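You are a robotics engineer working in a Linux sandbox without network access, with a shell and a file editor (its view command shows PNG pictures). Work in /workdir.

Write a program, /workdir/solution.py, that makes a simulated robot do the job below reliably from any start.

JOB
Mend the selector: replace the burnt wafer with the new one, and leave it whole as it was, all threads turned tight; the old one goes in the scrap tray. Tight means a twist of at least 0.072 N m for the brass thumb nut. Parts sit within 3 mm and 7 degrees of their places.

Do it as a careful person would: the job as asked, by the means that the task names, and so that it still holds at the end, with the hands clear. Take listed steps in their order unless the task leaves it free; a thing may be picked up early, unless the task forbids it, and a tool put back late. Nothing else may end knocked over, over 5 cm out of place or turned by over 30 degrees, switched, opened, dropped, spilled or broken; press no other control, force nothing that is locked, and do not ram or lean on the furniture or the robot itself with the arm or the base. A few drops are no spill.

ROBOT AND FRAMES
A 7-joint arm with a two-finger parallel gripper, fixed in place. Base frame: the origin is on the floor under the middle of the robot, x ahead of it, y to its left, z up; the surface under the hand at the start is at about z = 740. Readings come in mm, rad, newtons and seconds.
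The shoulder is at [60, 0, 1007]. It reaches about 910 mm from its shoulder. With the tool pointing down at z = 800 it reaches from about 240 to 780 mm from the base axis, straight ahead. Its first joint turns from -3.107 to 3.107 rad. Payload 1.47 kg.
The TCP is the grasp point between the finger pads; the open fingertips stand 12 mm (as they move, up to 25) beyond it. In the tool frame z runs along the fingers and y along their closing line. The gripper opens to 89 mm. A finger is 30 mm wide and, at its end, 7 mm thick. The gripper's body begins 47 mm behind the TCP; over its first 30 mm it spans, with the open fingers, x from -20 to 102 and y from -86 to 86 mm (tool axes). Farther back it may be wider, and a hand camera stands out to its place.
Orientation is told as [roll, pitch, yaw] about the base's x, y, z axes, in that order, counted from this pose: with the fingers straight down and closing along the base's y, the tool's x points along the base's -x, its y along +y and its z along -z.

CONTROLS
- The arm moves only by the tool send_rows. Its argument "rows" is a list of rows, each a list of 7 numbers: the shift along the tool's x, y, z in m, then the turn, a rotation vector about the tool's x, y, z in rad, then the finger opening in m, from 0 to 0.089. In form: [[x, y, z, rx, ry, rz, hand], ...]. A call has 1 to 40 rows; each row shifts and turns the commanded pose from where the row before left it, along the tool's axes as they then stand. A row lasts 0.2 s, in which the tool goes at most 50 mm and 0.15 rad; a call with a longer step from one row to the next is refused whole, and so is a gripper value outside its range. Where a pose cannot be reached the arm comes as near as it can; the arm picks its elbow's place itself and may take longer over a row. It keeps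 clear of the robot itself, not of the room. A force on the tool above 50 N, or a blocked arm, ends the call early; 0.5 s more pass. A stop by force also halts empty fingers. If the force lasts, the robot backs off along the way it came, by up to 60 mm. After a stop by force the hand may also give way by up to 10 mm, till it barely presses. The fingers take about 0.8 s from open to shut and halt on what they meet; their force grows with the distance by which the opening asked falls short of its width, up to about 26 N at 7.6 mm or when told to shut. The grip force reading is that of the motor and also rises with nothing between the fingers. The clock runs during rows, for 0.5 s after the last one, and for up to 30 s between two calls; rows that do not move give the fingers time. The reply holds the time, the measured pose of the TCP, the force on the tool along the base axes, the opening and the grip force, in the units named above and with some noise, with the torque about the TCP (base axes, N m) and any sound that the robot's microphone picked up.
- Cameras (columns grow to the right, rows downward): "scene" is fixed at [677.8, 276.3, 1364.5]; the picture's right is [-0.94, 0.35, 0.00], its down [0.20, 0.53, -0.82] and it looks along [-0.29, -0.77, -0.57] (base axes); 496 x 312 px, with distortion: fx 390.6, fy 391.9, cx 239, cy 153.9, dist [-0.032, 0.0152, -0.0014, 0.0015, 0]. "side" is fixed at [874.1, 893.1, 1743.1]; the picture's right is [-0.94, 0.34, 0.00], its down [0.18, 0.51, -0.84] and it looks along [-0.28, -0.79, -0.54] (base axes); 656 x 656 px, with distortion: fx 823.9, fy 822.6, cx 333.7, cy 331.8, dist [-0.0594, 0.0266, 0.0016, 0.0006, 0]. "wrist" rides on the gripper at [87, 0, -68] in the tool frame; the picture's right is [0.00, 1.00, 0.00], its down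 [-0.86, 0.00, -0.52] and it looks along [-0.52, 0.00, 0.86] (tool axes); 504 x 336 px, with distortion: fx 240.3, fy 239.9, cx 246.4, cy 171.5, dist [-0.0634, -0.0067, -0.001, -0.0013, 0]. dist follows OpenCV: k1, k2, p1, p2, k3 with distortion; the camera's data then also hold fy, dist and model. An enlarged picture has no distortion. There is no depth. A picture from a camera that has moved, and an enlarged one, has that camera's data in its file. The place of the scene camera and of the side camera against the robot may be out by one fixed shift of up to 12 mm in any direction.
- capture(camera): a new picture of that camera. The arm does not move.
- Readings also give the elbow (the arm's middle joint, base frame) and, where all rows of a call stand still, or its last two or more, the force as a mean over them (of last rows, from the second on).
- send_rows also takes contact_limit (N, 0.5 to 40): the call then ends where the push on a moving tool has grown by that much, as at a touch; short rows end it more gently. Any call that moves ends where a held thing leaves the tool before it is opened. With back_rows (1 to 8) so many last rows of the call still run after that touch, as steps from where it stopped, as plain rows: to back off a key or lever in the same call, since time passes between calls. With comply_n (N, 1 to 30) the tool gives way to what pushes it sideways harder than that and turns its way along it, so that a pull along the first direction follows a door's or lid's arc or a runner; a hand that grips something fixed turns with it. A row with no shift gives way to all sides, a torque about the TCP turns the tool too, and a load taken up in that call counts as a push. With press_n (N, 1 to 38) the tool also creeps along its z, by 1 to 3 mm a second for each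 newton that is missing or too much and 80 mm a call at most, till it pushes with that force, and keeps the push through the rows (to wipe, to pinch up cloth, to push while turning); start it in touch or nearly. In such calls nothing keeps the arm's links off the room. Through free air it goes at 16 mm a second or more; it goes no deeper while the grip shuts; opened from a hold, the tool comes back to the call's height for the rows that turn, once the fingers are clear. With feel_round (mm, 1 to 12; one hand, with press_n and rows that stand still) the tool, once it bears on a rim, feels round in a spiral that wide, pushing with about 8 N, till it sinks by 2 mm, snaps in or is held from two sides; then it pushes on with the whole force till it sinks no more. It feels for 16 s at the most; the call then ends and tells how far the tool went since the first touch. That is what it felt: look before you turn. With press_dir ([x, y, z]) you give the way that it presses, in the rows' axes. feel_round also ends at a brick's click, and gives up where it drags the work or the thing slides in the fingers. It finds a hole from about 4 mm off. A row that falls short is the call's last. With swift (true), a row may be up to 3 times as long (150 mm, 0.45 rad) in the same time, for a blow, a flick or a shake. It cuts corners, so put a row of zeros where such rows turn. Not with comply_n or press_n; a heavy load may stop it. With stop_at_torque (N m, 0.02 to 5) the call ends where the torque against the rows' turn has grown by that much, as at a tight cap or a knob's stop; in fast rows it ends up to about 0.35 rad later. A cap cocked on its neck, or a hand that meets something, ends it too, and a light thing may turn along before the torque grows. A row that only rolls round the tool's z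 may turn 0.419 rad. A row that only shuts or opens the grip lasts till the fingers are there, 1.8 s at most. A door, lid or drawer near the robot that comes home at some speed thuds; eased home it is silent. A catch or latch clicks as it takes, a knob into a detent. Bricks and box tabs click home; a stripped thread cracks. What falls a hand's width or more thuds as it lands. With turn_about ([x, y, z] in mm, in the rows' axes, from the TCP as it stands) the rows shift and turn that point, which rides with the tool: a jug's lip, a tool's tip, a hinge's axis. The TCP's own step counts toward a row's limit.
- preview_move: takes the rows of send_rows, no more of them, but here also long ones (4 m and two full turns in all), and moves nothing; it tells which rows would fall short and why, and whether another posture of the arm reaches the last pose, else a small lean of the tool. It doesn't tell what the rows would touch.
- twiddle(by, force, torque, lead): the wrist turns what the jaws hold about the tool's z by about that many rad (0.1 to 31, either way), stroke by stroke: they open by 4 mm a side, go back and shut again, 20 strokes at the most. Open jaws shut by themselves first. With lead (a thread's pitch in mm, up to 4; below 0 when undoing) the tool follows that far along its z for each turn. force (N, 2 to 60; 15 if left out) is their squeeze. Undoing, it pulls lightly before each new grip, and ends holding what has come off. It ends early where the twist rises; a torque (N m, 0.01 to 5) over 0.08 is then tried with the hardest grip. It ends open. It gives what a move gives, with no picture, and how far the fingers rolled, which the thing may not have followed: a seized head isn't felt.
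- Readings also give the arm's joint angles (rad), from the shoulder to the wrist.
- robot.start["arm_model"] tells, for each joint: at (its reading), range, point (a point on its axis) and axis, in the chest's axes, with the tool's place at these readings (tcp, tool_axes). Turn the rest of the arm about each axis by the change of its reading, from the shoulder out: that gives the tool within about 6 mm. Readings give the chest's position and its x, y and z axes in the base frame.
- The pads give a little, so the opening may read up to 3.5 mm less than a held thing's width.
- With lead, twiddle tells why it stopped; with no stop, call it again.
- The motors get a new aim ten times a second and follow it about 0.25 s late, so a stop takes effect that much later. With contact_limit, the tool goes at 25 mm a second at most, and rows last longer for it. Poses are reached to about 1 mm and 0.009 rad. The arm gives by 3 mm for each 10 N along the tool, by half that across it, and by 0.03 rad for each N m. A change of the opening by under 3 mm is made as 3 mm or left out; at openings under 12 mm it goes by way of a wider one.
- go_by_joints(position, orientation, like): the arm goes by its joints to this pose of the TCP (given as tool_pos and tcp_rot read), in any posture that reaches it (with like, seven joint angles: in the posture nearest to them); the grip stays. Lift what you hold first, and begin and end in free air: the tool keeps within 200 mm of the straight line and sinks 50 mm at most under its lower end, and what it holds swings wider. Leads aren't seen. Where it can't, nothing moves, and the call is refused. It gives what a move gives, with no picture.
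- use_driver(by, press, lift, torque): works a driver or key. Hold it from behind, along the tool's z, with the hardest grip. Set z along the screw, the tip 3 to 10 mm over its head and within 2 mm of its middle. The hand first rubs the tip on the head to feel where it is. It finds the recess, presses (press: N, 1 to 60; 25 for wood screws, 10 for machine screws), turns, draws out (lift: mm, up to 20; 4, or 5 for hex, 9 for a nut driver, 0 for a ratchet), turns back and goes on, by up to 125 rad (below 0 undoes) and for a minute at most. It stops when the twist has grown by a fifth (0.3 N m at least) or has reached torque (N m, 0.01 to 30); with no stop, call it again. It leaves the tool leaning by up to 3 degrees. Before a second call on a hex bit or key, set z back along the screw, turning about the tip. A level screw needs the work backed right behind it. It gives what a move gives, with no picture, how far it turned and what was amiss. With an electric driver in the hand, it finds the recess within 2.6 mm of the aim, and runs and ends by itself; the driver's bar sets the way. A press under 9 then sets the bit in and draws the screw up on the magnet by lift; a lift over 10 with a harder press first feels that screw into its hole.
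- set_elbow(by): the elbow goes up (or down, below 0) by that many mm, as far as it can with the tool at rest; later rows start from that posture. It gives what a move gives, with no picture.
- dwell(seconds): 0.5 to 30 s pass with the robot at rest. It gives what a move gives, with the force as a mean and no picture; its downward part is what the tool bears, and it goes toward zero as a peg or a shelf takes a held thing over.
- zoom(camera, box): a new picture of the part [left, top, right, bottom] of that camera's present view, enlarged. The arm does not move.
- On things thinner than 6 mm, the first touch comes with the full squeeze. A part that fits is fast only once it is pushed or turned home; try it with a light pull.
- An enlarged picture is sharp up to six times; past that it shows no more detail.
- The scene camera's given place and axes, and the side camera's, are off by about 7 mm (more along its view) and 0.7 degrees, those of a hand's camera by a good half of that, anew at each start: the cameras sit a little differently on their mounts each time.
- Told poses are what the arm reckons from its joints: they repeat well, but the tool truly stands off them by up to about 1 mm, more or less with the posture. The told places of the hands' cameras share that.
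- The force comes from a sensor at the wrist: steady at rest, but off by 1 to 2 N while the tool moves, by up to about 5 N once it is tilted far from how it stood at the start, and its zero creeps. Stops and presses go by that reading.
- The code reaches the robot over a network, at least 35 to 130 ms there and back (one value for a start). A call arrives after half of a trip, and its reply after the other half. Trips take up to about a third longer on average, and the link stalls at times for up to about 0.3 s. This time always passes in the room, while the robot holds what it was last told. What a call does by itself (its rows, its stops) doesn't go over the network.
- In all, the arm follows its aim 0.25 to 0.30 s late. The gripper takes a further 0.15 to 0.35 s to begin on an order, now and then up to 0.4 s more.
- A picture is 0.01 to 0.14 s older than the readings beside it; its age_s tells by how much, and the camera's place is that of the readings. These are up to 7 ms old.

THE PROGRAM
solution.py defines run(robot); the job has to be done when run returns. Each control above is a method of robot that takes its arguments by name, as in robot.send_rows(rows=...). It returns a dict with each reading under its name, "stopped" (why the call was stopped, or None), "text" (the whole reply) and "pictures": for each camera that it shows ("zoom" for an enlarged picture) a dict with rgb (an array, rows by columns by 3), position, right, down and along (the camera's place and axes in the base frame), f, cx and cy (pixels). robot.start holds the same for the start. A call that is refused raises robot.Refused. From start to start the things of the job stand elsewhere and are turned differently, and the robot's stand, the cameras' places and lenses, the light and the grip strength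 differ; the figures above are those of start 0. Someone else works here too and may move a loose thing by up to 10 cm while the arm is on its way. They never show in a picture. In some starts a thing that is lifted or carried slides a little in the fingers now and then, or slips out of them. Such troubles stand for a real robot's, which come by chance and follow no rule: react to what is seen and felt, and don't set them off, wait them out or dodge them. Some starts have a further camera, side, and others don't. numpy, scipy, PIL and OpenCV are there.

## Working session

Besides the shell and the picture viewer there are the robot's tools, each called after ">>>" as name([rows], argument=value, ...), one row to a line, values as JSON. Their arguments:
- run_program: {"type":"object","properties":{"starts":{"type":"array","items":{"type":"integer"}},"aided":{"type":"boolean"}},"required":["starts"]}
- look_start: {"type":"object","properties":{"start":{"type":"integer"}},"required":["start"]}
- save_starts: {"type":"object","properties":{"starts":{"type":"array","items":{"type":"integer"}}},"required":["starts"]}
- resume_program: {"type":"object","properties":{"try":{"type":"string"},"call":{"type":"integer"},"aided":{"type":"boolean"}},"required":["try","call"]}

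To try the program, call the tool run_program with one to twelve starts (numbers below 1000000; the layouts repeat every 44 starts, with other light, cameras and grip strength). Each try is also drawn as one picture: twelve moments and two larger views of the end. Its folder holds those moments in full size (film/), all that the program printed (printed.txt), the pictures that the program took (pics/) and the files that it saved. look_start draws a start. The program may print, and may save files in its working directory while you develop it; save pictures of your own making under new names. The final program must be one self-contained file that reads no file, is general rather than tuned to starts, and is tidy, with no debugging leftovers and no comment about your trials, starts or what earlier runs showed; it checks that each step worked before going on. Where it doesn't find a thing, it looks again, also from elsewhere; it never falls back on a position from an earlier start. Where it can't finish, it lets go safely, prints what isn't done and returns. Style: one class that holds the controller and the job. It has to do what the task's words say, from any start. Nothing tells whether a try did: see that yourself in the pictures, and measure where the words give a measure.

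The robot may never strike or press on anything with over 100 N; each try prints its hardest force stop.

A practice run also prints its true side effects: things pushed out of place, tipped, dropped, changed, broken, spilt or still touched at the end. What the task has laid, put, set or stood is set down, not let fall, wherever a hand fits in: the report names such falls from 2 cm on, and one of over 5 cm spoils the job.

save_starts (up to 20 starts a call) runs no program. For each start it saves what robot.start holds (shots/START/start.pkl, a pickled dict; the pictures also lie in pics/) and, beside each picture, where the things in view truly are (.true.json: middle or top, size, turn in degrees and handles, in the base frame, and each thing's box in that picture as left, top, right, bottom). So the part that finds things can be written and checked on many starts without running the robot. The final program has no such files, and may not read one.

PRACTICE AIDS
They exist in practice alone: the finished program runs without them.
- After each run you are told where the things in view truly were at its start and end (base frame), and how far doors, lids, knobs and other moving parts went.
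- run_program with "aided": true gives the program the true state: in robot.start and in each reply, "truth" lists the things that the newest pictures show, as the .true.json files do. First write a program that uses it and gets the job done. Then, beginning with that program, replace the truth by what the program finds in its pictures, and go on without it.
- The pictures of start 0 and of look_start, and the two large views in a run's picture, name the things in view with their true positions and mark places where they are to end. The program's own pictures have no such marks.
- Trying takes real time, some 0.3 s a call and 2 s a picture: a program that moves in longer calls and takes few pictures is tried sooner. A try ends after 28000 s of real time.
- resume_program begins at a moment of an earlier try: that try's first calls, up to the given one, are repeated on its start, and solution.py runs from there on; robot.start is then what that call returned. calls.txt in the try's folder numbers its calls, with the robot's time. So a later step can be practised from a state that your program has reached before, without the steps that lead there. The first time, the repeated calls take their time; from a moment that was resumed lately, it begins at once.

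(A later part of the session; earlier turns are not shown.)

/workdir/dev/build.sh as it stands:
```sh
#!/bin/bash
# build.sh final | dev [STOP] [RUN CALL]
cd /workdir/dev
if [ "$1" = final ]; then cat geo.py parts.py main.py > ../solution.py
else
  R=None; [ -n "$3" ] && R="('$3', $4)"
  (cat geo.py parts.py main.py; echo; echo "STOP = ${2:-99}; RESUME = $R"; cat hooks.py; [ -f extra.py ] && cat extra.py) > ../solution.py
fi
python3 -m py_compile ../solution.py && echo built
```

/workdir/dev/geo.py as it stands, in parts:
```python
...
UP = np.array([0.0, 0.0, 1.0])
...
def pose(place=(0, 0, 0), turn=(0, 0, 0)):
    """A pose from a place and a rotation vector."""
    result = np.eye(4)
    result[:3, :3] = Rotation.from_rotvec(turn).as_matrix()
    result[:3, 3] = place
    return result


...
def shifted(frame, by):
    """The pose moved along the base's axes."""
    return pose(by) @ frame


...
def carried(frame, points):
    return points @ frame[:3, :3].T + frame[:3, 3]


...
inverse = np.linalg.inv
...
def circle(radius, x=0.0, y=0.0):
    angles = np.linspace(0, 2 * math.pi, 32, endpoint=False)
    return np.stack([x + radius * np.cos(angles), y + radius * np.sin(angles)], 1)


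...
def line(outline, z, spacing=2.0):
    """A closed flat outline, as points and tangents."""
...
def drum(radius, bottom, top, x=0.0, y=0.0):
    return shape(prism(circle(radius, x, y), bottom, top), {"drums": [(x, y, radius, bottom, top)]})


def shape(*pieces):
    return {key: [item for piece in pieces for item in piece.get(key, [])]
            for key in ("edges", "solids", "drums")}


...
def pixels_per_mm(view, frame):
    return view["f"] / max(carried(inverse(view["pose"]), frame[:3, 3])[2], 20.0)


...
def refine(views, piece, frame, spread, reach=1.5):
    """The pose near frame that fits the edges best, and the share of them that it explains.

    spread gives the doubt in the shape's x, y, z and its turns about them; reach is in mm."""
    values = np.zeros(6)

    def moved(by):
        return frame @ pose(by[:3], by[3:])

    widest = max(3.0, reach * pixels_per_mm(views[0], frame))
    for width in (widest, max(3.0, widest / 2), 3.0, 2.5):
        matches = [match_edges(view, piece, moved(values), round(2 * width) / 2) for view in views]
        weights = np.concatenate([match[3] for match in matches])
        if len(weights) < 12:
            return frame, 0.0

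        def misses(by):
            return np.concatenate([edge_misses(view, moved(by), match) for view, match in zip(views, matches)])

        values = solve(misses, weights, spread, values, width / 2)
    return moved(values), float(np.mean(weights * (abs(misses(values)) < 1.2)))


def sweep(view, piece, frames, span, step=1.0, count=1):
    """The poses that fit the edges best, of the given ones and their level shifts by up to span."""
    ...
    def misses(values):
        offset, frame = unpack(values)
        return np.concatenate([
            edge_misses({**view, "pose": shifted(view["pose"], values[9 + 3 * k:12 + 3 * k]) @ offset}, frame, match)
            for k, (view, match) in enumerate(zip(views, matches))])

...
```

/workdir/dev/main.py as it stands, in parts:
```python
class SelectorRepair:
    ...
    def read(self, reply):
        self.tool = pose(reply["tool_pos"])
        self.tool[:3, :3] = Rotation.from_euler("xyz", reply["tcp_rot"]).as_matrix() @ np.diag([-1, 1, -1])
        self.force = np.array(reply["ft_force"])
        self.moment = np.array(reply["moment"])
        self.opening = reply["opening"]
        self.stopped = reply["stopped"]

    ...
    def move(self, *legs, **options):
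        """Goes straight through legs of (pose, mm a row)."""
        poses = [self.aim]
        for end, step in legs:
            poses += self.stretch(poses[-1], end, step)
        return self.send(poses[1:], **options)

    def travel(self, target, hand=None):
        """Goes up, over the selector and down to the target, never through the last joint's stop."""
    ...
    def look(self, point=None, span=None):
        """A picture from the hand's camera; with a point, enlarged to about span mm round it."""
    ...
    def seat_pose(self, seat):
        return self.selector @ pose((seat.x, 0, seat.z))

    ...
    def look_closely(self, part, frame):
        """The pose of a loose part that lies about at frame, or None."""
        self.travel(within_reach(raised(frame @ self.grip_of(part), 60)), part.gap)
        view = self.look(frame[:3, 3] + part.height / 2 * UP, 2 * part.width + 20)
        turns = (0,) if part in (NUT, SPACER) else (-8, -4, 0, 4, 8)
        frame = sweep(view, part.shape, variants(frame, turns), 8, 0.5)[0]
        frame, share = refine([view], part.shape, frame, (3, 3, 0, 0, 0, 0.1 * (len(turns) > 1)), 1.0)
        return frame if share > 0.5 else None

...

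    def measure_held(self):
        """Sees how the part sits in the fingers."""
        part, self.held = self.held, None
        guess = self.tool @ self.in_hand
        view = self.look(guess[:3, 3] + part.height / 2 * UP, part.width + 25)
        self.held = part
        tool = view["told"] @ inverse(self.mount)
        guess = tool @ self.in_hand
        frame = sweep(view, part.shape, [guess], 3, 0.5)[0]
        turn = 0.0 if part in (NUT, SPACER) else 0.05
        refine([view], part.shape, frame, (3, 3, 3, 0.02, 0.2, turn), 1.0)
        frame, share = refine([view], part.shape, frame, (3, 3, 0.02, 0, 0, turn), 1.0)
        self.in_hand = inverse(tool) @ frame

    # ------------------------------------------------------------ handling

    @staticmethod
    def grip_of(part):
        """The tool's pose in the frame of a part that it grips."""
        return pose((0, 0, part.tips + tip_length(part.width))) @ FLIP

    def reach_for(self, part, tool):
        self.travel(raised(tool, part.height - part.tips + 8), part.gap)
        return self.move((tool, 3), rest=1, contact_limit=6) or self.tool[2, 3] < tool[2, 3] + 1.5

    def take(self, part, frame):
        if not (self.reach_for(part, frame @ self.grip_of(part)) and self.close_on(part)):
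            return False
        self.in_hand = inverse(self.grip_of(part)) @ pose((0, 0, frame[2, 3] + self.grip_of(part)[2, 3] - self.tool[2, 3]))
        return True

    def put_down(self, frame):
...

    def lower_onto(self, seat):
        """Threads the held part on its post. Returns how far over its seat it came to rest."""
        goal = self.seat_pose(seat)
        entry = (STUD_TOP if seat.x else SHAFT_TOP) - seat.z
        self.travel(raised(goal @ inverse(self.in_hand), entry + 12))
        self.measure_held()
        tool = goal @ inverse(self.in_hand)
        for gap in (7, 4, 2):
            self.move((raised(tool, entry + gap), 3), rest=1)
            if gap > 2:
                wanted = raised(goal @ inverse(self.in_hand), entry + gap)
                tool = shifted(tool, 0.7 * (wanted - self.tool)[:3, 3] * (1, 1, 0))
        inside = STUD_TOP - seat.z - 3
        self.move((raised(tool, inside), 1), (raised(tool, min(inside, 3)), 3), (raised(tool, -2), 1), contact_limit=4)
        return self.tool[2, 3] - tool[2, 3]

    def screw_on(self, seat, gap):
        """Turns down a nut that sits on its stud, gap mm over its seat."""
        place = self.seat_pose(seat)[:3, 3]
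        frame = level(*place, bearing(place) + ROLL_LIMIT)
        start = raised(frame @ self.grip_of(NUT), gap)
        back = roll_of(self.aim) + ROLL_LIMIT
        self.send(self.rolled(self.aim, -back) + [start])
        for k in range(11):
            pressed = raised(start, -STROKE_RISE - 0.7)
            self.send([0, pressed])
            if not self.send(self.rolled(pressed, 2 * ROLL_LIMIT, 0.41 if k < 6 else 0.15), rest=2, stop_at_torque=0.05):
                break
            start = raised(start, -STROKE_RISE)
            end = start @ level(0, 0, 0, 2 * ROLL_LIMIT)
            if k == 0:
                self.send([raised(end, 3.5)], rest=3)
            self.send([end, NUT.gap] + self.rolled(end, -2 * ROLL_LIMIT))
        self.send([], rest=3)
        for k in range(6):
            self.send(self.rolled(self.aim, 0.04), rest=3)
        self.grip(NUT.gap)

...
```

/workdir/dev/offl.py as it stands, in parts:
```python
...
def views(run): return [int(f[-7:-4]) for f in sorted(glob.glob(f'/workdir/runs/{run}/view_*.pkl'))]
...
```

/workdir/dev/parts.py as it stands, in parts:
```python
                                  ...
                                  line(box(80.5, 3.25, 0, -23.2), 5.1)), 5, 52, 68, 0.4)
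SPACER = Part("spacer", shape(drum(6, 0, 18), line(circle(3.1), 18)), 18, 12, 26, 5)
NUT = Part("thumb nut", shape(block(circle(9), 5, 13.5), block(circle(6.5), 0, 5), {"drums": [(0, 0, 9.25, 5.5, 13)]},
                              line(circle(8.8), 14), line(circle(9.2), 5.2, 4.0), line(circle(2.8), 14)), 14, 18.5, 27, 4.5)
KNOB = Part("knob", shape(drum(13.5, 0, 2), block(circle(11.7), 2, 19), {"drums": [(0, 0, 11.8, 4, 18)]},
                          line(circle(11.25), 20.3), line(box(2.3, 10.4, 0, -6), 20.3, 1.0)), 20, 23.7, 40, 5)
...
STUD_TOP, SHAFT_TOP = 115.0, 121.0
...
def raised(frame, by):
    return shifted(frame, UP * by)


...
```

```bash
cd /workdir/dev && python3 - <<'EOF'
s=open('main.py').read()
def rep(start,end,new):
    global s
    i=s.index(start); j=s.index(end,i); s=s[:i]+new+s[j:]
s=s.replace("2 * part.width + 20)","max(75, 2 * part.width + 10))")
rep('    def measure_held','    # ------------------------------------------------------------ handling','''    def measure_held(self):
        """Sees how the part sits in the fingers. A slide takes it down or tips it about the closing line."""
        part, self.held = self.held, None
        view = self.look(carried(self.tool @ self.in_hand, part.height / 2 * UP), max(65, part.width + 35))
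        self.held = part
        tool = view["told"] @ inverse(self.mount)
        expected = tool @ self.in_hand
        flat = part.width > 40
        turn = 0.0 if part in (NUT, SPACER) else 0.05
        frame = sweep(view, part.shape, [expected], 1.0, 0.5)[0]
        frame, share = refine([view], part.shape, frame, (2, 2, 0, 0, 0.03 * flat, turn), 0.8)
        if share < 0.6 or abs((inverse(expected) @ frame)[0, 3]) > 1.1:
            middle = pose((0, 0, part.tips + 4))
            slid = [raised(expected, -down) @ middle @ pose(turn=(0, math.radians(tilt), 0)) @ inverse(middle)
                    for down in np.arange(-2, 12, 0.7) for tilt in range(-15, 16, 3)]
            other = sweep(view, part.shape, slid, 2.0 if flat else 0.5, 0.5)[0]
            other, other_share = refine([view], part.shape, other, (1 if flat else 0.02, 2, 3, 0.02, 0.1, turn), 0.8)
            if other_share > share - 0.05:
                frame, share = other, other_share
        if share > 0.4:
            self.in_hand = inverse(tool) @ frame
        return share > 0.4

''')
s=s.replace('''        self.in_hand = inverse(self.grip_of(part)) @ pose((0, 0, frame[2, 3] + self.grip_of(part)[2, 3] - self.tool[2, 3]))
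''','''        self.in_hand = inverse(self.grip_of(part))
        self.in_hand[::2, 3] = (inverse(self.tool) @ frame)[::2, 3]
''')
rep('    def lower_onto','    def screw_on','''    def lower_onto(self, seat):
        """Threads the held part on its posts. Returns how far over its seat it came to rest."""
        part, goal = self.held, self.seat_pose(seat)
        entry = (STUD_TOP if seat.x else SHAFT_TOP) - seat.z
        inside = STUD_TOP - seat.z - 3 if part is not KNOB else entry - 3
        self.travel(raised(goal @ inverse(self.in_hand), entry + 11))
        self.measure_held()
        wanted = goal @ inverse(self.in_hand)
        self.move((raised(wanted, entry + 5), 3), rest=1)
        tool = shifted(wanted, 0.7 * (wanted - self.tool)[:3, 3] * (1, 1, 0))
        self.move((raised(tool, entry + 2), 3), (raised(tool, inside), 1), contact_limit=4)
        for _ in range(4):
            gap = self.tool[2, 3] - tool[2, 3]
            if gap > inside + 1.5 or gap < (1.2 if part not in (NUT, KNOB) else inside - 0.5):
                break
            self.move((raised(tool, min(gap, 3) if part not in (NUT, KNOB) else gap), 3), (raised(tool, -2), 1), contact_limit=6)
            tool = shifted(tool, (self.tool - self.aim)[:3, 3] * (1, 1, 0))
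        return self.tool[2, 3] - tool[2, 3]

''')
open('main.py','w').write(s)
p=open('parts.py').read()
p=p.replace('shape(drum(6, 0, 18), line(circle(3.1), 18))','shape(drum(6.3, 0.3, 17.8), line(circle(3.2), 17.8))')
open('parts.py','w').write(p)
g=open('geo.py').read()
g=g.replace("    return moved(values), float(np.mean(weights * (abs(misses(values)) < 1.2)))","    close = abs(misses(values)) < max(1.2, 0.33 * pixels_per_mm(views[0], frame))\n    return moved(values), float(np.mean(weights * close))")
open('geo.py','w').write(g)
EOF
sed -i 's/return frame if share > 0.5 else None/return frame if share > 0.35 else None/' main.py; ./build.sh dev 99 016_start19 131
```

```text
built
```

>>> resume_program(try="016_start19", call=131, aided=true)

```text
start 19: the program ran to its end; ended at 343 s after 10 calls; force stops 0; side effects: ls spacer21 is still touched; picture: runs/017_start19/film.png
truly, at the start (base frame, mm): switch spacer middle [500.0, -313.0, 783.0], turned -135.0 degrees; switch spacer middle [500.0, -313.0, 807.0], turned -135.0 degrees; switch spacer middle [500.0, -313.0, 831.0], turned -135.0 degrees; green wafer middle [477.0, -336.0, 795.0], turned -135.0 degrees; new wafer middle [259.0, -361.0, 765.0], turned -139.0 degrees; scale plate middle [477.0, -336.0, 842.0], turned -135.0 degrees; brass thumb nut middle [500.0, -313.0, 852.0], turned -135.0 degrees; brass thumb nut middle [455.0, -359.0, 852.0], turned -135.0 degrees; selector knob middle [477.0, -336.0, 858.0], turned -135.0 degrees; burnt wafer middle [477.0, -336.0, 819.0], turned -135.0 degrees; scrap top [592.0, -170.0, 744.0], turned -166.0 degrees; parking board middle [325.0, -437.0, 751.0], turned -139.0 degrees
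truly, at the end (base frame, mm): switch spacer middle [500.0, -313.0, 783.0], turned -135.0 degrees; switch spacer middle [500.0, -314.0, 807.0], turned -135.0 degrees; switch spacer middle [393.0, -132.0, 749.0], turned -135.0 degrees; switch spacer middle [500.0, -314.0, 863.0], turned -135.0 degrees; green wafer middle [477.0, -336.0, 795.0], turned -135.0 degrees; new wafer middle [478.0, -336.0, 819.0], turned -135.0 degrees; scale plate middle [332.0, -192.0, 742.0], turned -135.0 degrees; brass thumb nut middle [424.0, -199.0, 747.0], turned -163.0 degrees; brass thumb nut middle [381.0, -242.0, 747.0], turned -149.0 degrees; selector knob middle [340.0, -283.0, 750.0], turned -135.0 degrees; burnt wafer middle [592.0, -170.0, 747.0], turned -135.0 degrees; scrap top [592.0, -170.0, 744.0], turned -166.0 degrees; selector base middle [477.0, -336.0, 800.0], turned -135.0 degrees; scrap tray middle [592.0, -170.0, 752.0], turned -166.0 degrees; parking board middle [325.0, -437.0, 751.0], turned -139.0 degrees; selector leaflet middle [739.0, -449.0, 873.0], turned -127.0 degrees
Not done: the spacer did not go on 32.50046040680718
```

```bash
cd /workdir/dev; wc -l *.py; cat geo.py
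```

```text
  317 geo.py
   85 hooks.py
  418 main.py
   40 offl.py
   98 parts.py
   17 shapes.py
   13 t1.py
   37 t2.py
    9 t3.py
   29 t4.py
   13 t5.py
   13 t6.py
   11 t7.py
 1100 total
import math
from collections import namedtuple

import cv2
import numpy as np
from scipy.spatial.transform import Rotation

MAT_Z = 740.0
UP = np.array([0.0, 0.0, 1.0])
FLIP = np.diag([1.0, -1.0, -1.0, 1.0])


# ---------------------------------------------------------------- poses (4 x 4, mm)

def pose(place=(0, 0, 0), turn=(0, 0, 0)):
    """A pose from a place and a rotation vector."""
    result = np.eye(4)
    result[:3, :3] = Rotation.from_rotvec(turn).as_matrix()
    result[:3, 3] = place
    return result


def level(x, y, z, yaw):
    return pose((x, y, z), (0, 0, yaw))


def shifted(frame, by):
    """The pose moved along the base's axes."""
    return pose(by) @ frame


def yaw_of(frame):
    return math.atan2(frame[1, 0], frame[0, 0])


def turn_of(frame):
    return Rotation.from_matrix(frame[:3, :3]).as_rotvec()


def carried(frame, points):
    return points @ frame[:3, :3].T + frame[:3, 3]


def wrap(angle):
    return (angle + math.pi) % (2 * math.pi) - math.pi


inverse = np.linalg.inv
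norm = np.linalg.norm


# ---------------------------------------------------------------- shapes

def circle(radius, x=0.0, y=0.0):
    angles = np.linspace(0, 2 * math.pi, 32, endpoint=False)
    return np.stack([x + radius * np.cos(angles), y + radius * np.sin(angles)], 1)


def box(width, depth, x=0.0, y=0.0, corner=0.0):
    points = []
    for quarter, (sx, sy) in enumerate(((1, 1), (-1, 1), (-1, -1), (1, -1))):
        for angle in (quarter + np.linspace(0, 1, 4 if corner else 1)) * math.pi / 2:
            points.append((x + sx * (width / 2 - corner) + corner * math.cos(angle),
                           y + sy * (depth / 2 - corner) + corner * math.sin(angle)))
    return np.array(points)


def line(outline, z, spacing=2.0):
    """A closed flat outline, as points and tangents."""
    points, tangents = [], []
    for a, b in zip(outline, np.roll(outline, -1, 0)):
        count = max(1, round(norm(b - a) / spacing))
        for share in (np.arange(count) + 0.5) / count:
            points.append([*(a + share * (b - a)), z])
            tangents.append([*((b - a) / norm(b - a)), 0.0])
    return {"edges": [np.hstack([points, tangents])]}


def block(outline, bottom, top):
    """A convex prism that hides what lies behind it, as half spaces."""
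    sides = np.roll(outline, -1, 0) - outline
    normals = np.stack([sides[:, 1], -sides[:, 0]], 1) / norm(sides, axis=1)[:, None]
    walls = np.column_stack([normals, np.zeros(len(normals)), -(normals * outline).sum(1)])
    return {"solids": [np.vstack([walls, [0, 0, 1, -top], [0, 0, -1, bottom]])]}


def prism(outline, bottom, top):
    return shape(block(outline, bottom, top), line(outline, top), line(outline, bottom, 4.0))


def drum(radius, bottom, top, x=0.0, y=0.0):
    return shape(prism(circle(radius, x, y), bottom, top), {"drums": [(x, y, radius, bottom, top)]})


def shape(*pieces):
    return {key: [item for piece in pieces for item in piece.get(key, [])]
            for key in ("edges", "solids", "drums")}


def placed(piece, x, y, z):
    """The shape moved within its frame."""
    by = np.array([x, y, z], float)
    return {"edges": [edges + [*by, 0, 0, 0] for edges in piece["edges"]],
            "solids": solids_at(piece, pose(by)),
            "drums": [(a + x, b + y, r, low + z, high + z) for a, b, r, low, high in piece["drums"]]}


def solids_at(piece, frame):
    return [planes @ inverse(frame) for planes in piece["solids"]]


def hidden(points, eye, solids):
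    """Which points the solids hide from the eye."""
    result = np.zeros(len(points), bool)
    for planes in solids:
        near = planes[:, :3] @ eye + planes[:, 3] + 0.2
        slope = points @ planes[:, :3].T + planes[:, 3] + 0.2 - near
        cut = -near / np.where(abs(slope) < 1e-9, 1e-9, slope)
        enter = np.where(slope < 0, cut, 0).max(1)
        leave = np.where(slope >= 0, cut, 1).min(1)
        result |= enter < np.minimum(leave, 1)
    return result


# ---------------------------------------------------------------- pictures

def project(view, points):
    local = carried(inverse(view["pose"]), np.asarray(points, float))
    depth = np.maximum(local[..., 2], 1.0)
    x, y = local[..., 0] / depth, local[..., 1] / depth
    if "dist" in view:
        k1, k2, p1, p2, k3 = view["dist"]
        r2 = np.minimum(x * x + y * y, 2.5)
        gain = 1 + r2 * (k1 + r2 * (k2 + r2 * k3))
        x, y = (x * gain + 2 * p1 * x * y + p2 * (r2 + 2 * x * x),
                y * gain + p1 * (r2 + 2 * y * y) + 2 * p2 * x * y)
    return np.stack([view["cx"] + view["f"] * x, view["cy"] + view.get("fy", view["f"]) * y], -1)


def lookup(image, pixels):
    flat = pixels.reshape(-1, 2).astype(np.float32)
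    grid = np.pad(flat, ((0, -len(flat) % 512), (0, 0))).reshape(-1, 512, 2)
    values = cv2.remap(image, grid, None, cv2.INTER_LINEAR)
    return values.reshape(-1, *image.shape[2:])[:len(flat)].reshape(pixels.shape[:-1] + image.shape[2:])


def in_picture(view, pixels, margin=3):
    height, width = view["rgb"].shape[:2]
    return ((pixels > margin) & (pixels < (width - 1 - margin, height - 1 - margin))).all(-1)


def edge_strength(view, pixels, normals, blur):
    """How strongly the colour changes along the normals, less the change across them."""
    if ("slopes", blur) not in view:
        smooth = cv2.GaussianBlur(view["rgb"].astype(np.float32), (0, 0), blur)
        dx = cv2.Sobel(smooth, cv2.CV_32F, 1, 0) * blur / 8
        dy = cv2.Sobel(smooth, cv2.CV_32F, 0, 1) * blur / 8
        view["slopes", blur] = np.dstack([(dx * dx).sum(2), (dx * dy).sum(2), (dy * dy).sum(2)])
    xx, xy, yy = np.moveaxis(lookup(view["slopes", blur], pixels), -1, 0)
    nx, ny = normals[..., 0], normals[..., 1]
    along = np.maximum(xx * nx * nx + 2 * xy * nx * ny + yy * ny * ny, 0)
    return np.maximum(np.sqrt(along) - np.sqrt(np.maximum(xx + yy - along, 0)), 0)


def visible_edges(view, piece, frame):
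    """The edge points that show in the view (in the shape's frame) and their normals in the picture."""
    eye = carried(inverse(frame), view["pose"][:3, 3])
    edges = list(piece["edges"])
    for x, y, radius, bottom, top in piece["drums"]:
        distance = math.hypot(eye[0] - x, eye[1] - y)
        if distance > 3 * radius:
            for side in (1, -1):
                angle = math.atan2(eye[1] - y, eye[0] - x) + side * math.acos(radius / distance)
                edges.append(np.array([[x + radius * math.cos(angle), y + radius * math.sin(angle), z, 0, 0, 1]
                                       for z in np.arange(bottom + 0.75, top, 1.5)]))
    edges = np.vstack(edges)
    points = edges[:, :3]
    pixels = project(view, carried(frame, points))
    tangents = project(view, carried(frame, points + 0.1 * edges[:, 3:])) - pixels
    normals = tangents[:, ::-1] * (1, -1) / (norm(tangents, axis=1)[:, None] + 1e-9)
    keep = in_picture(view, pixels) & ~hidden(points, eye, piece["solids"])
    keep &= ~hidden(carried(frame, points), view["pose"][:3, 3], view["screens"])
    return points[keep], normals[keep]


def pixels_per_mm(view, frame):
    return view["f"] / max(carried(inverse(view["pose"]), frame[:3, 3])[2], 20.0)


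def match_edges(view, piece, frame, reach):
    """For each visible edge point, the picture's edge within reach (pixels) and a weight."""
    points, normals = visible_edges(view, piece, frame)
    if len(points) == 0:
        return points, normals, normals, np.zeros(0)
    pixels = project(view, carried(frame, points))
    steps = np.arange(-reach, reach + 0.1, 0.5)
    strength = edge_strength(view, pixels[:, None] + steps[:, None] * normals[:, None], normals[:, None], 1.0)
    left, middle, right = strength[:, :-2], strength[:, 1:-1], strength[:, 2:]
    merit = np.sqrt(middle) * ((middle >= left) & (middle > right)) * np.exp(-(steps[1:-1] / reach) ** 2)
    best = np.arange(len(points)), merit.argmax(1)
    bend = np.maximum(2 * middle[best] - left[best] - right[best], 1e-6)
    offset = steps[1:-1][best[1]] + 0.25 * np.clip((right[best] - left[best]) / bend, -1, 1)
    weights = (merit[best] > 0) * middle[best] ** 2 / (middle[best] ** 2 + 25)
    return points, normals, pixels + offset[:, None] * normals, weights


def solve(misses, weights, spread, start, tolerance):
    """Robust least squares: the values that make misses(values) small, held near zero by their spread."""
    values, spread = np.array(start, float), np.array(spread, float)
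    free = np.flatnonzero(spread)
    for _ in range(4):
        now = misses(values)
        slopes = np.stack([(misses(values + 1e-4 * np.eye(len(values))[k]) - now) / 1e-4 for k in free], 1)
        trust = weights / (1 + (now / tolerance) ** 2) ** 2
        prior = spread[free] ** -2.0
        values[free] -= np.linalg.solve(slopes.T @ (slopes * trust[:, None]) + np.diag(prior),
                                        slopes.T @ (trust * now) + prior * values[free])
    return values


def edge_misses(view, frame, matches):
    points, normals, pixels, _ = matches
    return ((project(view, carried(frame, points)) - pixels) * normals).sum(1)


def refine(views, piece, frame, spread, reach=1.5):
    """The pose near frame that fits the edges best, and the share of them that it explains.

    spread gives the doubt in the shape's x, y, z and its turns about them; reach is in mm."""
    values = np.zeros(6)

    def moved(by):
        return frame @ pose(by[:3], by[3:])

    widest = max(3.0, reach * pixels_per_mm(views[0], frame))
    for width in (widest, max(3.0, widest / 2), 3.0, 2.5):
        matches = [match_edges(view, piece, moved(values), round(2 * width) / 2) for view in views]
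        weights = np.concatenate([match[3] for match in matches])
        if len(weights) < 12:
            return frame, 0.0

        def misses(by):
            return np.concatenate([edge_misses(view, moved(by), match) for view, match in zip(views, matches)])

        values = solve(misses, weights, spread, values, width / 2)
    close = abs(misses(values)) < max(1.2, 0.33 * pixels_per_mm(views[0], frame))
    return moved(values), float(np.mean(weights * close))


def sweep(view, piece, frames, span, step=1.0, count=1):
    """The poses that fit the edges best, of the given ones and their level shifts by up to span."""
    blur = max(1.0, round(1.2 * step * pixels_per_mm(view, frames[0])) / 2)
    ticks = np.arange(-span, span + step / 2, step)
    shifts = np.stack(np.meshgrid(ticks, ticks, 0.0), -1).reshape(-1, 3)
    scores = np.zeros((len(frames), len(shifts)))
    for k, frame in enumerate(frames):
        points, normals = visible_edges(view, piece, frame)
        if len(points) >= 12:
            every = 1 + len(points) // (250 if len(shifts) < 2000 else 90)
            pixels = project(view, carried(frame, points[::every]) + shifts[:, None])
            strength = edge_strength(view, pixels, normals[::every], blur)
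            scores[k] = (strength / (strength + 6)).mean(1)
    found = []
    for _ in range(count):
        k, j = np.unravel_index(scores.argmax(), scores.shape)
        found.append(shifted(frames[k], shifts[j]))
        scores[:, norm(shifts - shifts[j], axis=1) < 15] = 0
    return found


def variants(frame, degrees=(0,), rises=(0,)):
    return [frame @ level(0, 0, rise, math.radians(turn)) for turn in degrees for rise in rises]


def calibrate(views, piece, frames):
    """The camera's offset from its told place, and the one level pose of the shape, from fits to single views."""
    matches = [match_edges(view, piece, frame, 3.0) for view, frame in zip(views, frames)]
    middle = level(*np.mean([frame[:2, 3] for frame in frames], 0), MAT_Z, yaw_of(frames[0]))

    def unpack(values):
        return pose(values[:3], values[3:6]), middle @ level(values[6], values[7], 0, values[8])

    def misses(values):
        offset, frame = unpack(values)
        return np.concatenate([
            edge_misses({**view, "pose": shifted(view["pose"], values[9 + 3 * k:12 + 3 * k]) @ offset}, frame, match)
            for k, (view, match) in enumerate(zip(views, matches))])

    weights = np.concatenate([match[3] for match in matches]) / 20
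    spread = [4] * 3 + [0.01] * 3 + [10, 10, 0.1] + [0.15] * 3 * len(views)
    values = np.zeros(len(spread))
    for tolerance in (100.0, 3.0, 1.0):
        values = solve(misses, weights, spread, values, tolerance)
    return unpack(values)


def camera_pose(picture):
    result = pose(picture["position"])
    axes = np.column_stack([picture["right"], picture["down"], picture["along"]])
    result[:3, :3] = Rotation.from_matrix(axes).as_matrix()
    return result


def along_ray(view, frame, rises):
    """The pose moved up or down along the line of sight."""
    ray = view["pose"][:3, 3] - frame[:3, 3]
    return [shifted(frame, ray * rise / ray[2]) for rise in rises]


def colours_at(view, points):
    pixels = project(view, points)
    colours = lookup(cv2.GaussianBlur(view["rgb"].astype(np.float32), (0, 0), 1.0), pixels)
    return colours, in_picture(view, pixels)


def chroma(colours):
    return (colours + 5) / (colours + 5).sum(-1, keepdims=True)
```

```bash
cd /workdir/dev; cat parts.py; cat build.sh; cat hooks.py
```

```text
# ---------------------------------------------------------------- the things of the job
# Frames lie in the middle of the underside: x along the length, y away from the red stripe, z up.

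def holes(z):
    return shape(line(circle(3.1, 32), z), line(circle(3.1, -32), z), line(circle(3.5), z))


def post(radius, top, x):
    return shape(block(circle(radius, x), 34, top), line(circle(radius - 0.7, x)[::2], top))


def finger(side, opening):
    """The solids of one finger in the tool's frame."""
    return shape(block(box(31, 9, 0, side * (opening / 2 + 4.5)), -50, tip_length(opening) + 0.5),
                 block(box(33, 24, 0, side * (opening / 2 + 12)), -50, tip_length(opening) - 17))


def tip_length(opening):
    """How far the fingertips stand beyond the TCP."""
    return math.sqrt(55 ** 2 - (opening / 2 - 9) ** 2) - 29.8


# width: across the grip; gap: the opening to come in with; tips: fingertip height over the underside.
Part = namedtuple("Part", "name shape height width gap tips")
Seat = namedtuple("Seat", "part x z")

WAFER_SHAPE = shape(prism(np.array([(40, -8), (40, 8), (14.5, 25), (-14.5, 25),
                                    (-40, 8), (-40, -8), (-14.5, -25), (14.5, -25)]), 0, 6), holes(6))
NEW_WAFER = Part("new wafer", WAFER_SHAPE, 6, 50, 66, -3)
BURNT_WAFER = Part("burnt wafer", WAFER_SHAPE, 6, 50, 66, -3)
PLATE = Part("scale plate", shape(prism(box(92, 52, corner=5), 0, 5), holes(5),
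                                  line(box(80.5, 3.25, 0, -23.2), 5.1)), 5, 52, 68, 0.4)
SPACER = Part("spacer", shape(drum(6.3, 0.3, 17.8), line(circle(3.2), 17.8)), 18, 12, 26, 5)
NUT = Part("thumb nut", shape(block(circle(9), 5, 13.5), block(circle(6.5), 0, 5), {"drums": [(0, 0, 9.25, 5.5, 13)]},
                              line(circle(8.8), 14), line(circle(9.2), 5.2, 4.0), line(circle(2.8), 14)), 14, 18.5, 27, 4.5)
KNOB = Part("knob", shape(drum(13.5, 0, 2), block(circle(11.7), 2, 19), {"drums": [(0, 0, 11.8, 4, 18)]},
                          line(circle(11.25), 20.3), line(box(2.3, 10.4, 0, -6), 20.3, 1.0)), 20, 23.7, 40, 5)
TRAY = Part("scrap tray", shape(line(box(130, 150, corner=8), 25, 4.0)), 25, 130, 0, 0)

STUD_TOP, SHAFT_TOP = 115.0, 121.0
BASE_SHAPE = shape(block(box(146, 106), 0, 33.5), line(box(141.3, 101.2), 33.8, 3.0),
                   line(box(80.5, 6, 0, -45.2), 34),
                   *[line(circle(2.75, x, y)[::3], 34.4) for x in (-64.3, 64.3) for y in (-44.3, 44.3)],
                   post(2.5, STUD_TOP, 32), post(2.5, STUD_TOP, -32), post(3, SHAFT_TOP, 0),
                   block(circle(6, 32), 34, 76), block(circle(6, -32), 34, 76),
                   {"solids": placed(WAFER_SHAPE, 0, 0, 52)["solids"]})
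UPPER_STACK = [Seat(SPACER, -32, 82), Seat(SPACER, 32, 82), Seat(PLATE, 0, 100),
               Seat(NUT, -32, 105), Seat(NUT, 32, 105), Seat(KNOB, 0, 108)]
OLD_STACK = [Seat(BURNT_WAFER, 0, 76)] + UPPER_STACK
NEW_STACK = [Seat(NEW_WAFER, 0, 76)] + UPPER_STACK

# ---------------------------------------------------------------- the arm

SHOULDER = np.array([60.0, 0.0, 1007.0])
WRIST_LENGTH = 247.0   # from the wrist's middle to the TCP
WRIST_REACH = 718.0    # from the shoulder to the wrist's middle
CLEAR_Z = 910.0        # the TCP's height at which a held part passes over the selector
ROLL_LIMIT = 2.6       # of the last joint
STROKE_RISE = 0.8 * ROLL_LIMIT / math.pi   # of a nut in one stroke of the last joint


def bearing(place):
    return math.atan2(place[1] - SHOULDER[1], place[0] - SHOULDER[0])


def overreach(tool):
    return norm(tool[:3, 3] - WRIST_LENGTH * tool[:3, 2] - SHOULDER) - WRIST_REACH


def within_reach(tool):
    """The tool's pose, drawn towards the robot as far as it must be."""
    while overreach(tool) > 0:
        angle = bearing(tool[:3, 3])
        tool = shifted(tool, (-2 * math.cos(angle), -2 * math.sin(angle), 0))
    return tool


def roll_of(tool):
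    """About where the last joint stands at this pose."""
    return wrap(bearing(tool[:3, 3]) - math.atan2(tool[0, 1], -tool[1, 1]))


def at_height(frame, z):
    return shifted(frame, UP * (z - frame[2, 3]))


def raised(frame, by):
    return shifted(frame, UP * by)


class Unfinished(Exception):
    """A step that could not be done."""


class Slipped(Exception):
    """The held part has left the fingers."""
#!/bin/bash
# build.sh final | dev [STOP] [RUN CALL]
cd /workdir/dev
if [ "$1" = final ]; then cat geo.py parts.py main.py > ../solution.py
else
  R=None; [ -n "$3" ] && R="('$3', $4)"
  (cat geo.py parts.py main.py; echo; echo "STOP = ${2:-99}; RESUME = $R"; cat hooks.py; [ -f extra.py ] && cat extra.py) > ../solution.py
fi
python3 -m py_compile ../solution.py && echo built


# ======================= development harness =======================
import pickle, sys, os, time, traceback
np.set_printoptions(suppress=True, precision=2, linewidth=200)
LOG = open('log.txt', 'w')
DEV = dict(n=0, job=None, k=0)
def log(*a): print(*a, file=LOG, flush=True)
def rel(T):
    j = DEV['job']
    if j is not None and j.selector is not None: T = inverse(j.selector) @ T
    return T
def ps(T, tool=False):
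    T = rel(T); R = T @ FLIP if tool else T
    e = np.degrees(Rotation.from_matrix(R[:3, :3]).as_euler('xyz'))
    return '(%.2f %.2f %.2f | %.1f %.1f %.1f)' % (*T[:3, 3], *e)
def where():
    f = sys._getframe(2); names = []
    while f:
        if 'self' in f.f_locals and isinstance(f.f_locals['self'], SelectorRepair) and f.f_code.co_name not in ('send', 'run', 'wrapped'): names.append(f.f_code.co_name)
        f = f.f_back
    return '<'.join(names[:3])
class Spy:
    def __init__(s, r): s._r = r; s.start = r.start; s.Refused = r.Refused
    def __getattr__(s, name):
        def call(**kw):
            try: o = getattr(s._r, name)(**kw)
            except s._r.Refused as e:
                log('REFUSED', name, e); raise
            DEV['n'] += 1
            if o.get('truth'): DEV['truth'] = o['truth']
            if 'tool_pos' in o:
                T = pose(o['tool_pos']); T[:3, :3] = Rotation.from_euler('xyz', o['tcp_rot']).as_matrix() @ np.diag([-1, 1, -1])
                j = DEV['job']; F = np.array(o['ft_force']); M = np.array(o['moment'])
                if j.selector is not None: F = j.selector[:3, :3].T @ F; M = j.selector[:3, :3].T @ M
                log(DEV['n'], 't%.0f' % o['clock'], where(), ps(T, True), 'F%.1f,%.1f,%.1f' % tuple(F), ('m%.1f' % o['mean force'][2]) if 'mean force' in o else '', 'Mz%.3f' % M[2], 'o%.1f/%.0f' % (o['opening'], o['grip_force']), 'j7 %.2f' % o['joint angles'][6], (o['stopped'] or '')[11:75])
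                extra = [l for l in o['text'].split('\n') if not any(l.startswith(k) for k in ('clock', 'tool_pos', 'tcp_rot', 'ft_force', 'moment', 'opening', 'grip_force', 'joint', 'elbow', 'chest', 'mean force', 'stopped'))]
                if extra: log('      TEXT', ' | '.join(extra)[:400])
            return o
        return call
PARTS = {p.name: p for p in (NEW_WAFER, BURNT_WAFER, PLATE, SPACER, NUT, KNOB, TRAY)}
_refine = refine
def refine(views, piece, frame, spread, reach=1.5):
    out, q = _refine(views, piece, frame, spread, reach)
    name = next((n for n, p in PARTS.items() if p.shape is piece), 'selector'); v = views[-1]; j = DEV['job']
    hand = inverse(v['told'] @ inverse(j.mount)) @ out
    e = np.degrees(Rotation.from_matrix((FLIP @ hand)[:3, :3]).as_euler('xyz'))
    log('   ', DEV['n'], 'FIT', where(), name, ps(out), 'q%.2f' % q, 'hand', hand[:3, 3], e)
    im = v['rgb'].copy(); P, _ = visible_edges(v, piece, out)
    for u in project(v, carried(out, P)): cv2.circle(im, (int(u[0] * 8), int(u[1] * 8)), 5, (0, 255, 0), -1, cv2.LINE_AA, 3)
    DEV['k'] += 1; cv2.imwrite('ov_%03d_%d.jpg' % (DEV['n'], DEV['k']), im[..., ::-1])
    return out, q
_look = SelectorRepair.look
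def look(self, *a, **k):
    v = _look(self, *a, **k)
    pickle.dump({**{x: y for x, y in v.items() if x != 'rgb'}, 'selector': self.selector, 'tool': v['told'] @ inverse(self.mount), 'lying': [(p.name, f) for p, f in self.lying], 'stack': len(self.stack), 'held': self.held and self.held.name, 'in_hand': self.in_hand, 'where': where(), 'truth': DEV.get('truth')}, open('view_%03d.pkl' % DEV['n'], 'wb'))
    return v
SelectorRepair.look = look
class Pk(pickle.Pickler):
    def persistent_id(s, o): return o.name if isinstance(o, Part) else (o.part.name, o.x, o.z) if isinstance(o, Seat) else None
class Un(pickle.Unpickler):
    def persistent_load(s, n): return PARTS[n] if isinstance(n, str) else Seat(PARTS[n[0]], n[1], n[2])
def run(robot):
    spy = Spy(robot)
    if RESUME:
        st = Un(open('/workdir/runs/%s/state_%03d.pkl' % RESUME, 'rb')).load()
        job = SelectorRepair.__new__(SelectorRepair); job.__dict__.update(st['job']); job.robot = spy; job.read(robot.start); DEV['n'] = RESUME[1]; first = st['step']
    else:
        job = SelectorRepair(spy); first = 0
    DEV['job'] = job
    steps = job.steps()
    def wrap_step(k, fn):
        def wrapped(*a):
            if k < first: return
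            if k >= STOP: return
            Pk(open('state_%03d.pkl' % DEV['n'], 'wb')).dump(dict(step=k, job={x: y for x, y in job.__dict__.items() if x not in ('robot', 'steps')}))
            log('== STEP', k, fn.__name__, [(s.part.name, s.x) for s in a], 'at call', DEV['n'], 'cpu %.0f' % time.process_time())
            try: return fn(*a)
            except Exception as e:
                log('!! ', repr(e)); raise
        return wrapped
    job.steps = lambda: [(wrap_step(k, st[0]),) + tuple(st[1:]) for k, st in enumerate(steps)]
    job.run()
    Pk(open('state_%03d.pkl' % DEV['n'], 'wb')).dump(dict(step=STOP, job={x: y for x, y in job.__dict__.items() if x not in ('robot', 'steps')}))
    log('== END', DEV['n'], 'offset', job.camera_offset[:3, 3], np.degrees(turn_of(job.camera_offset)), 'selector', job.selector[:3, 3] if job.selector is not None else None)
```

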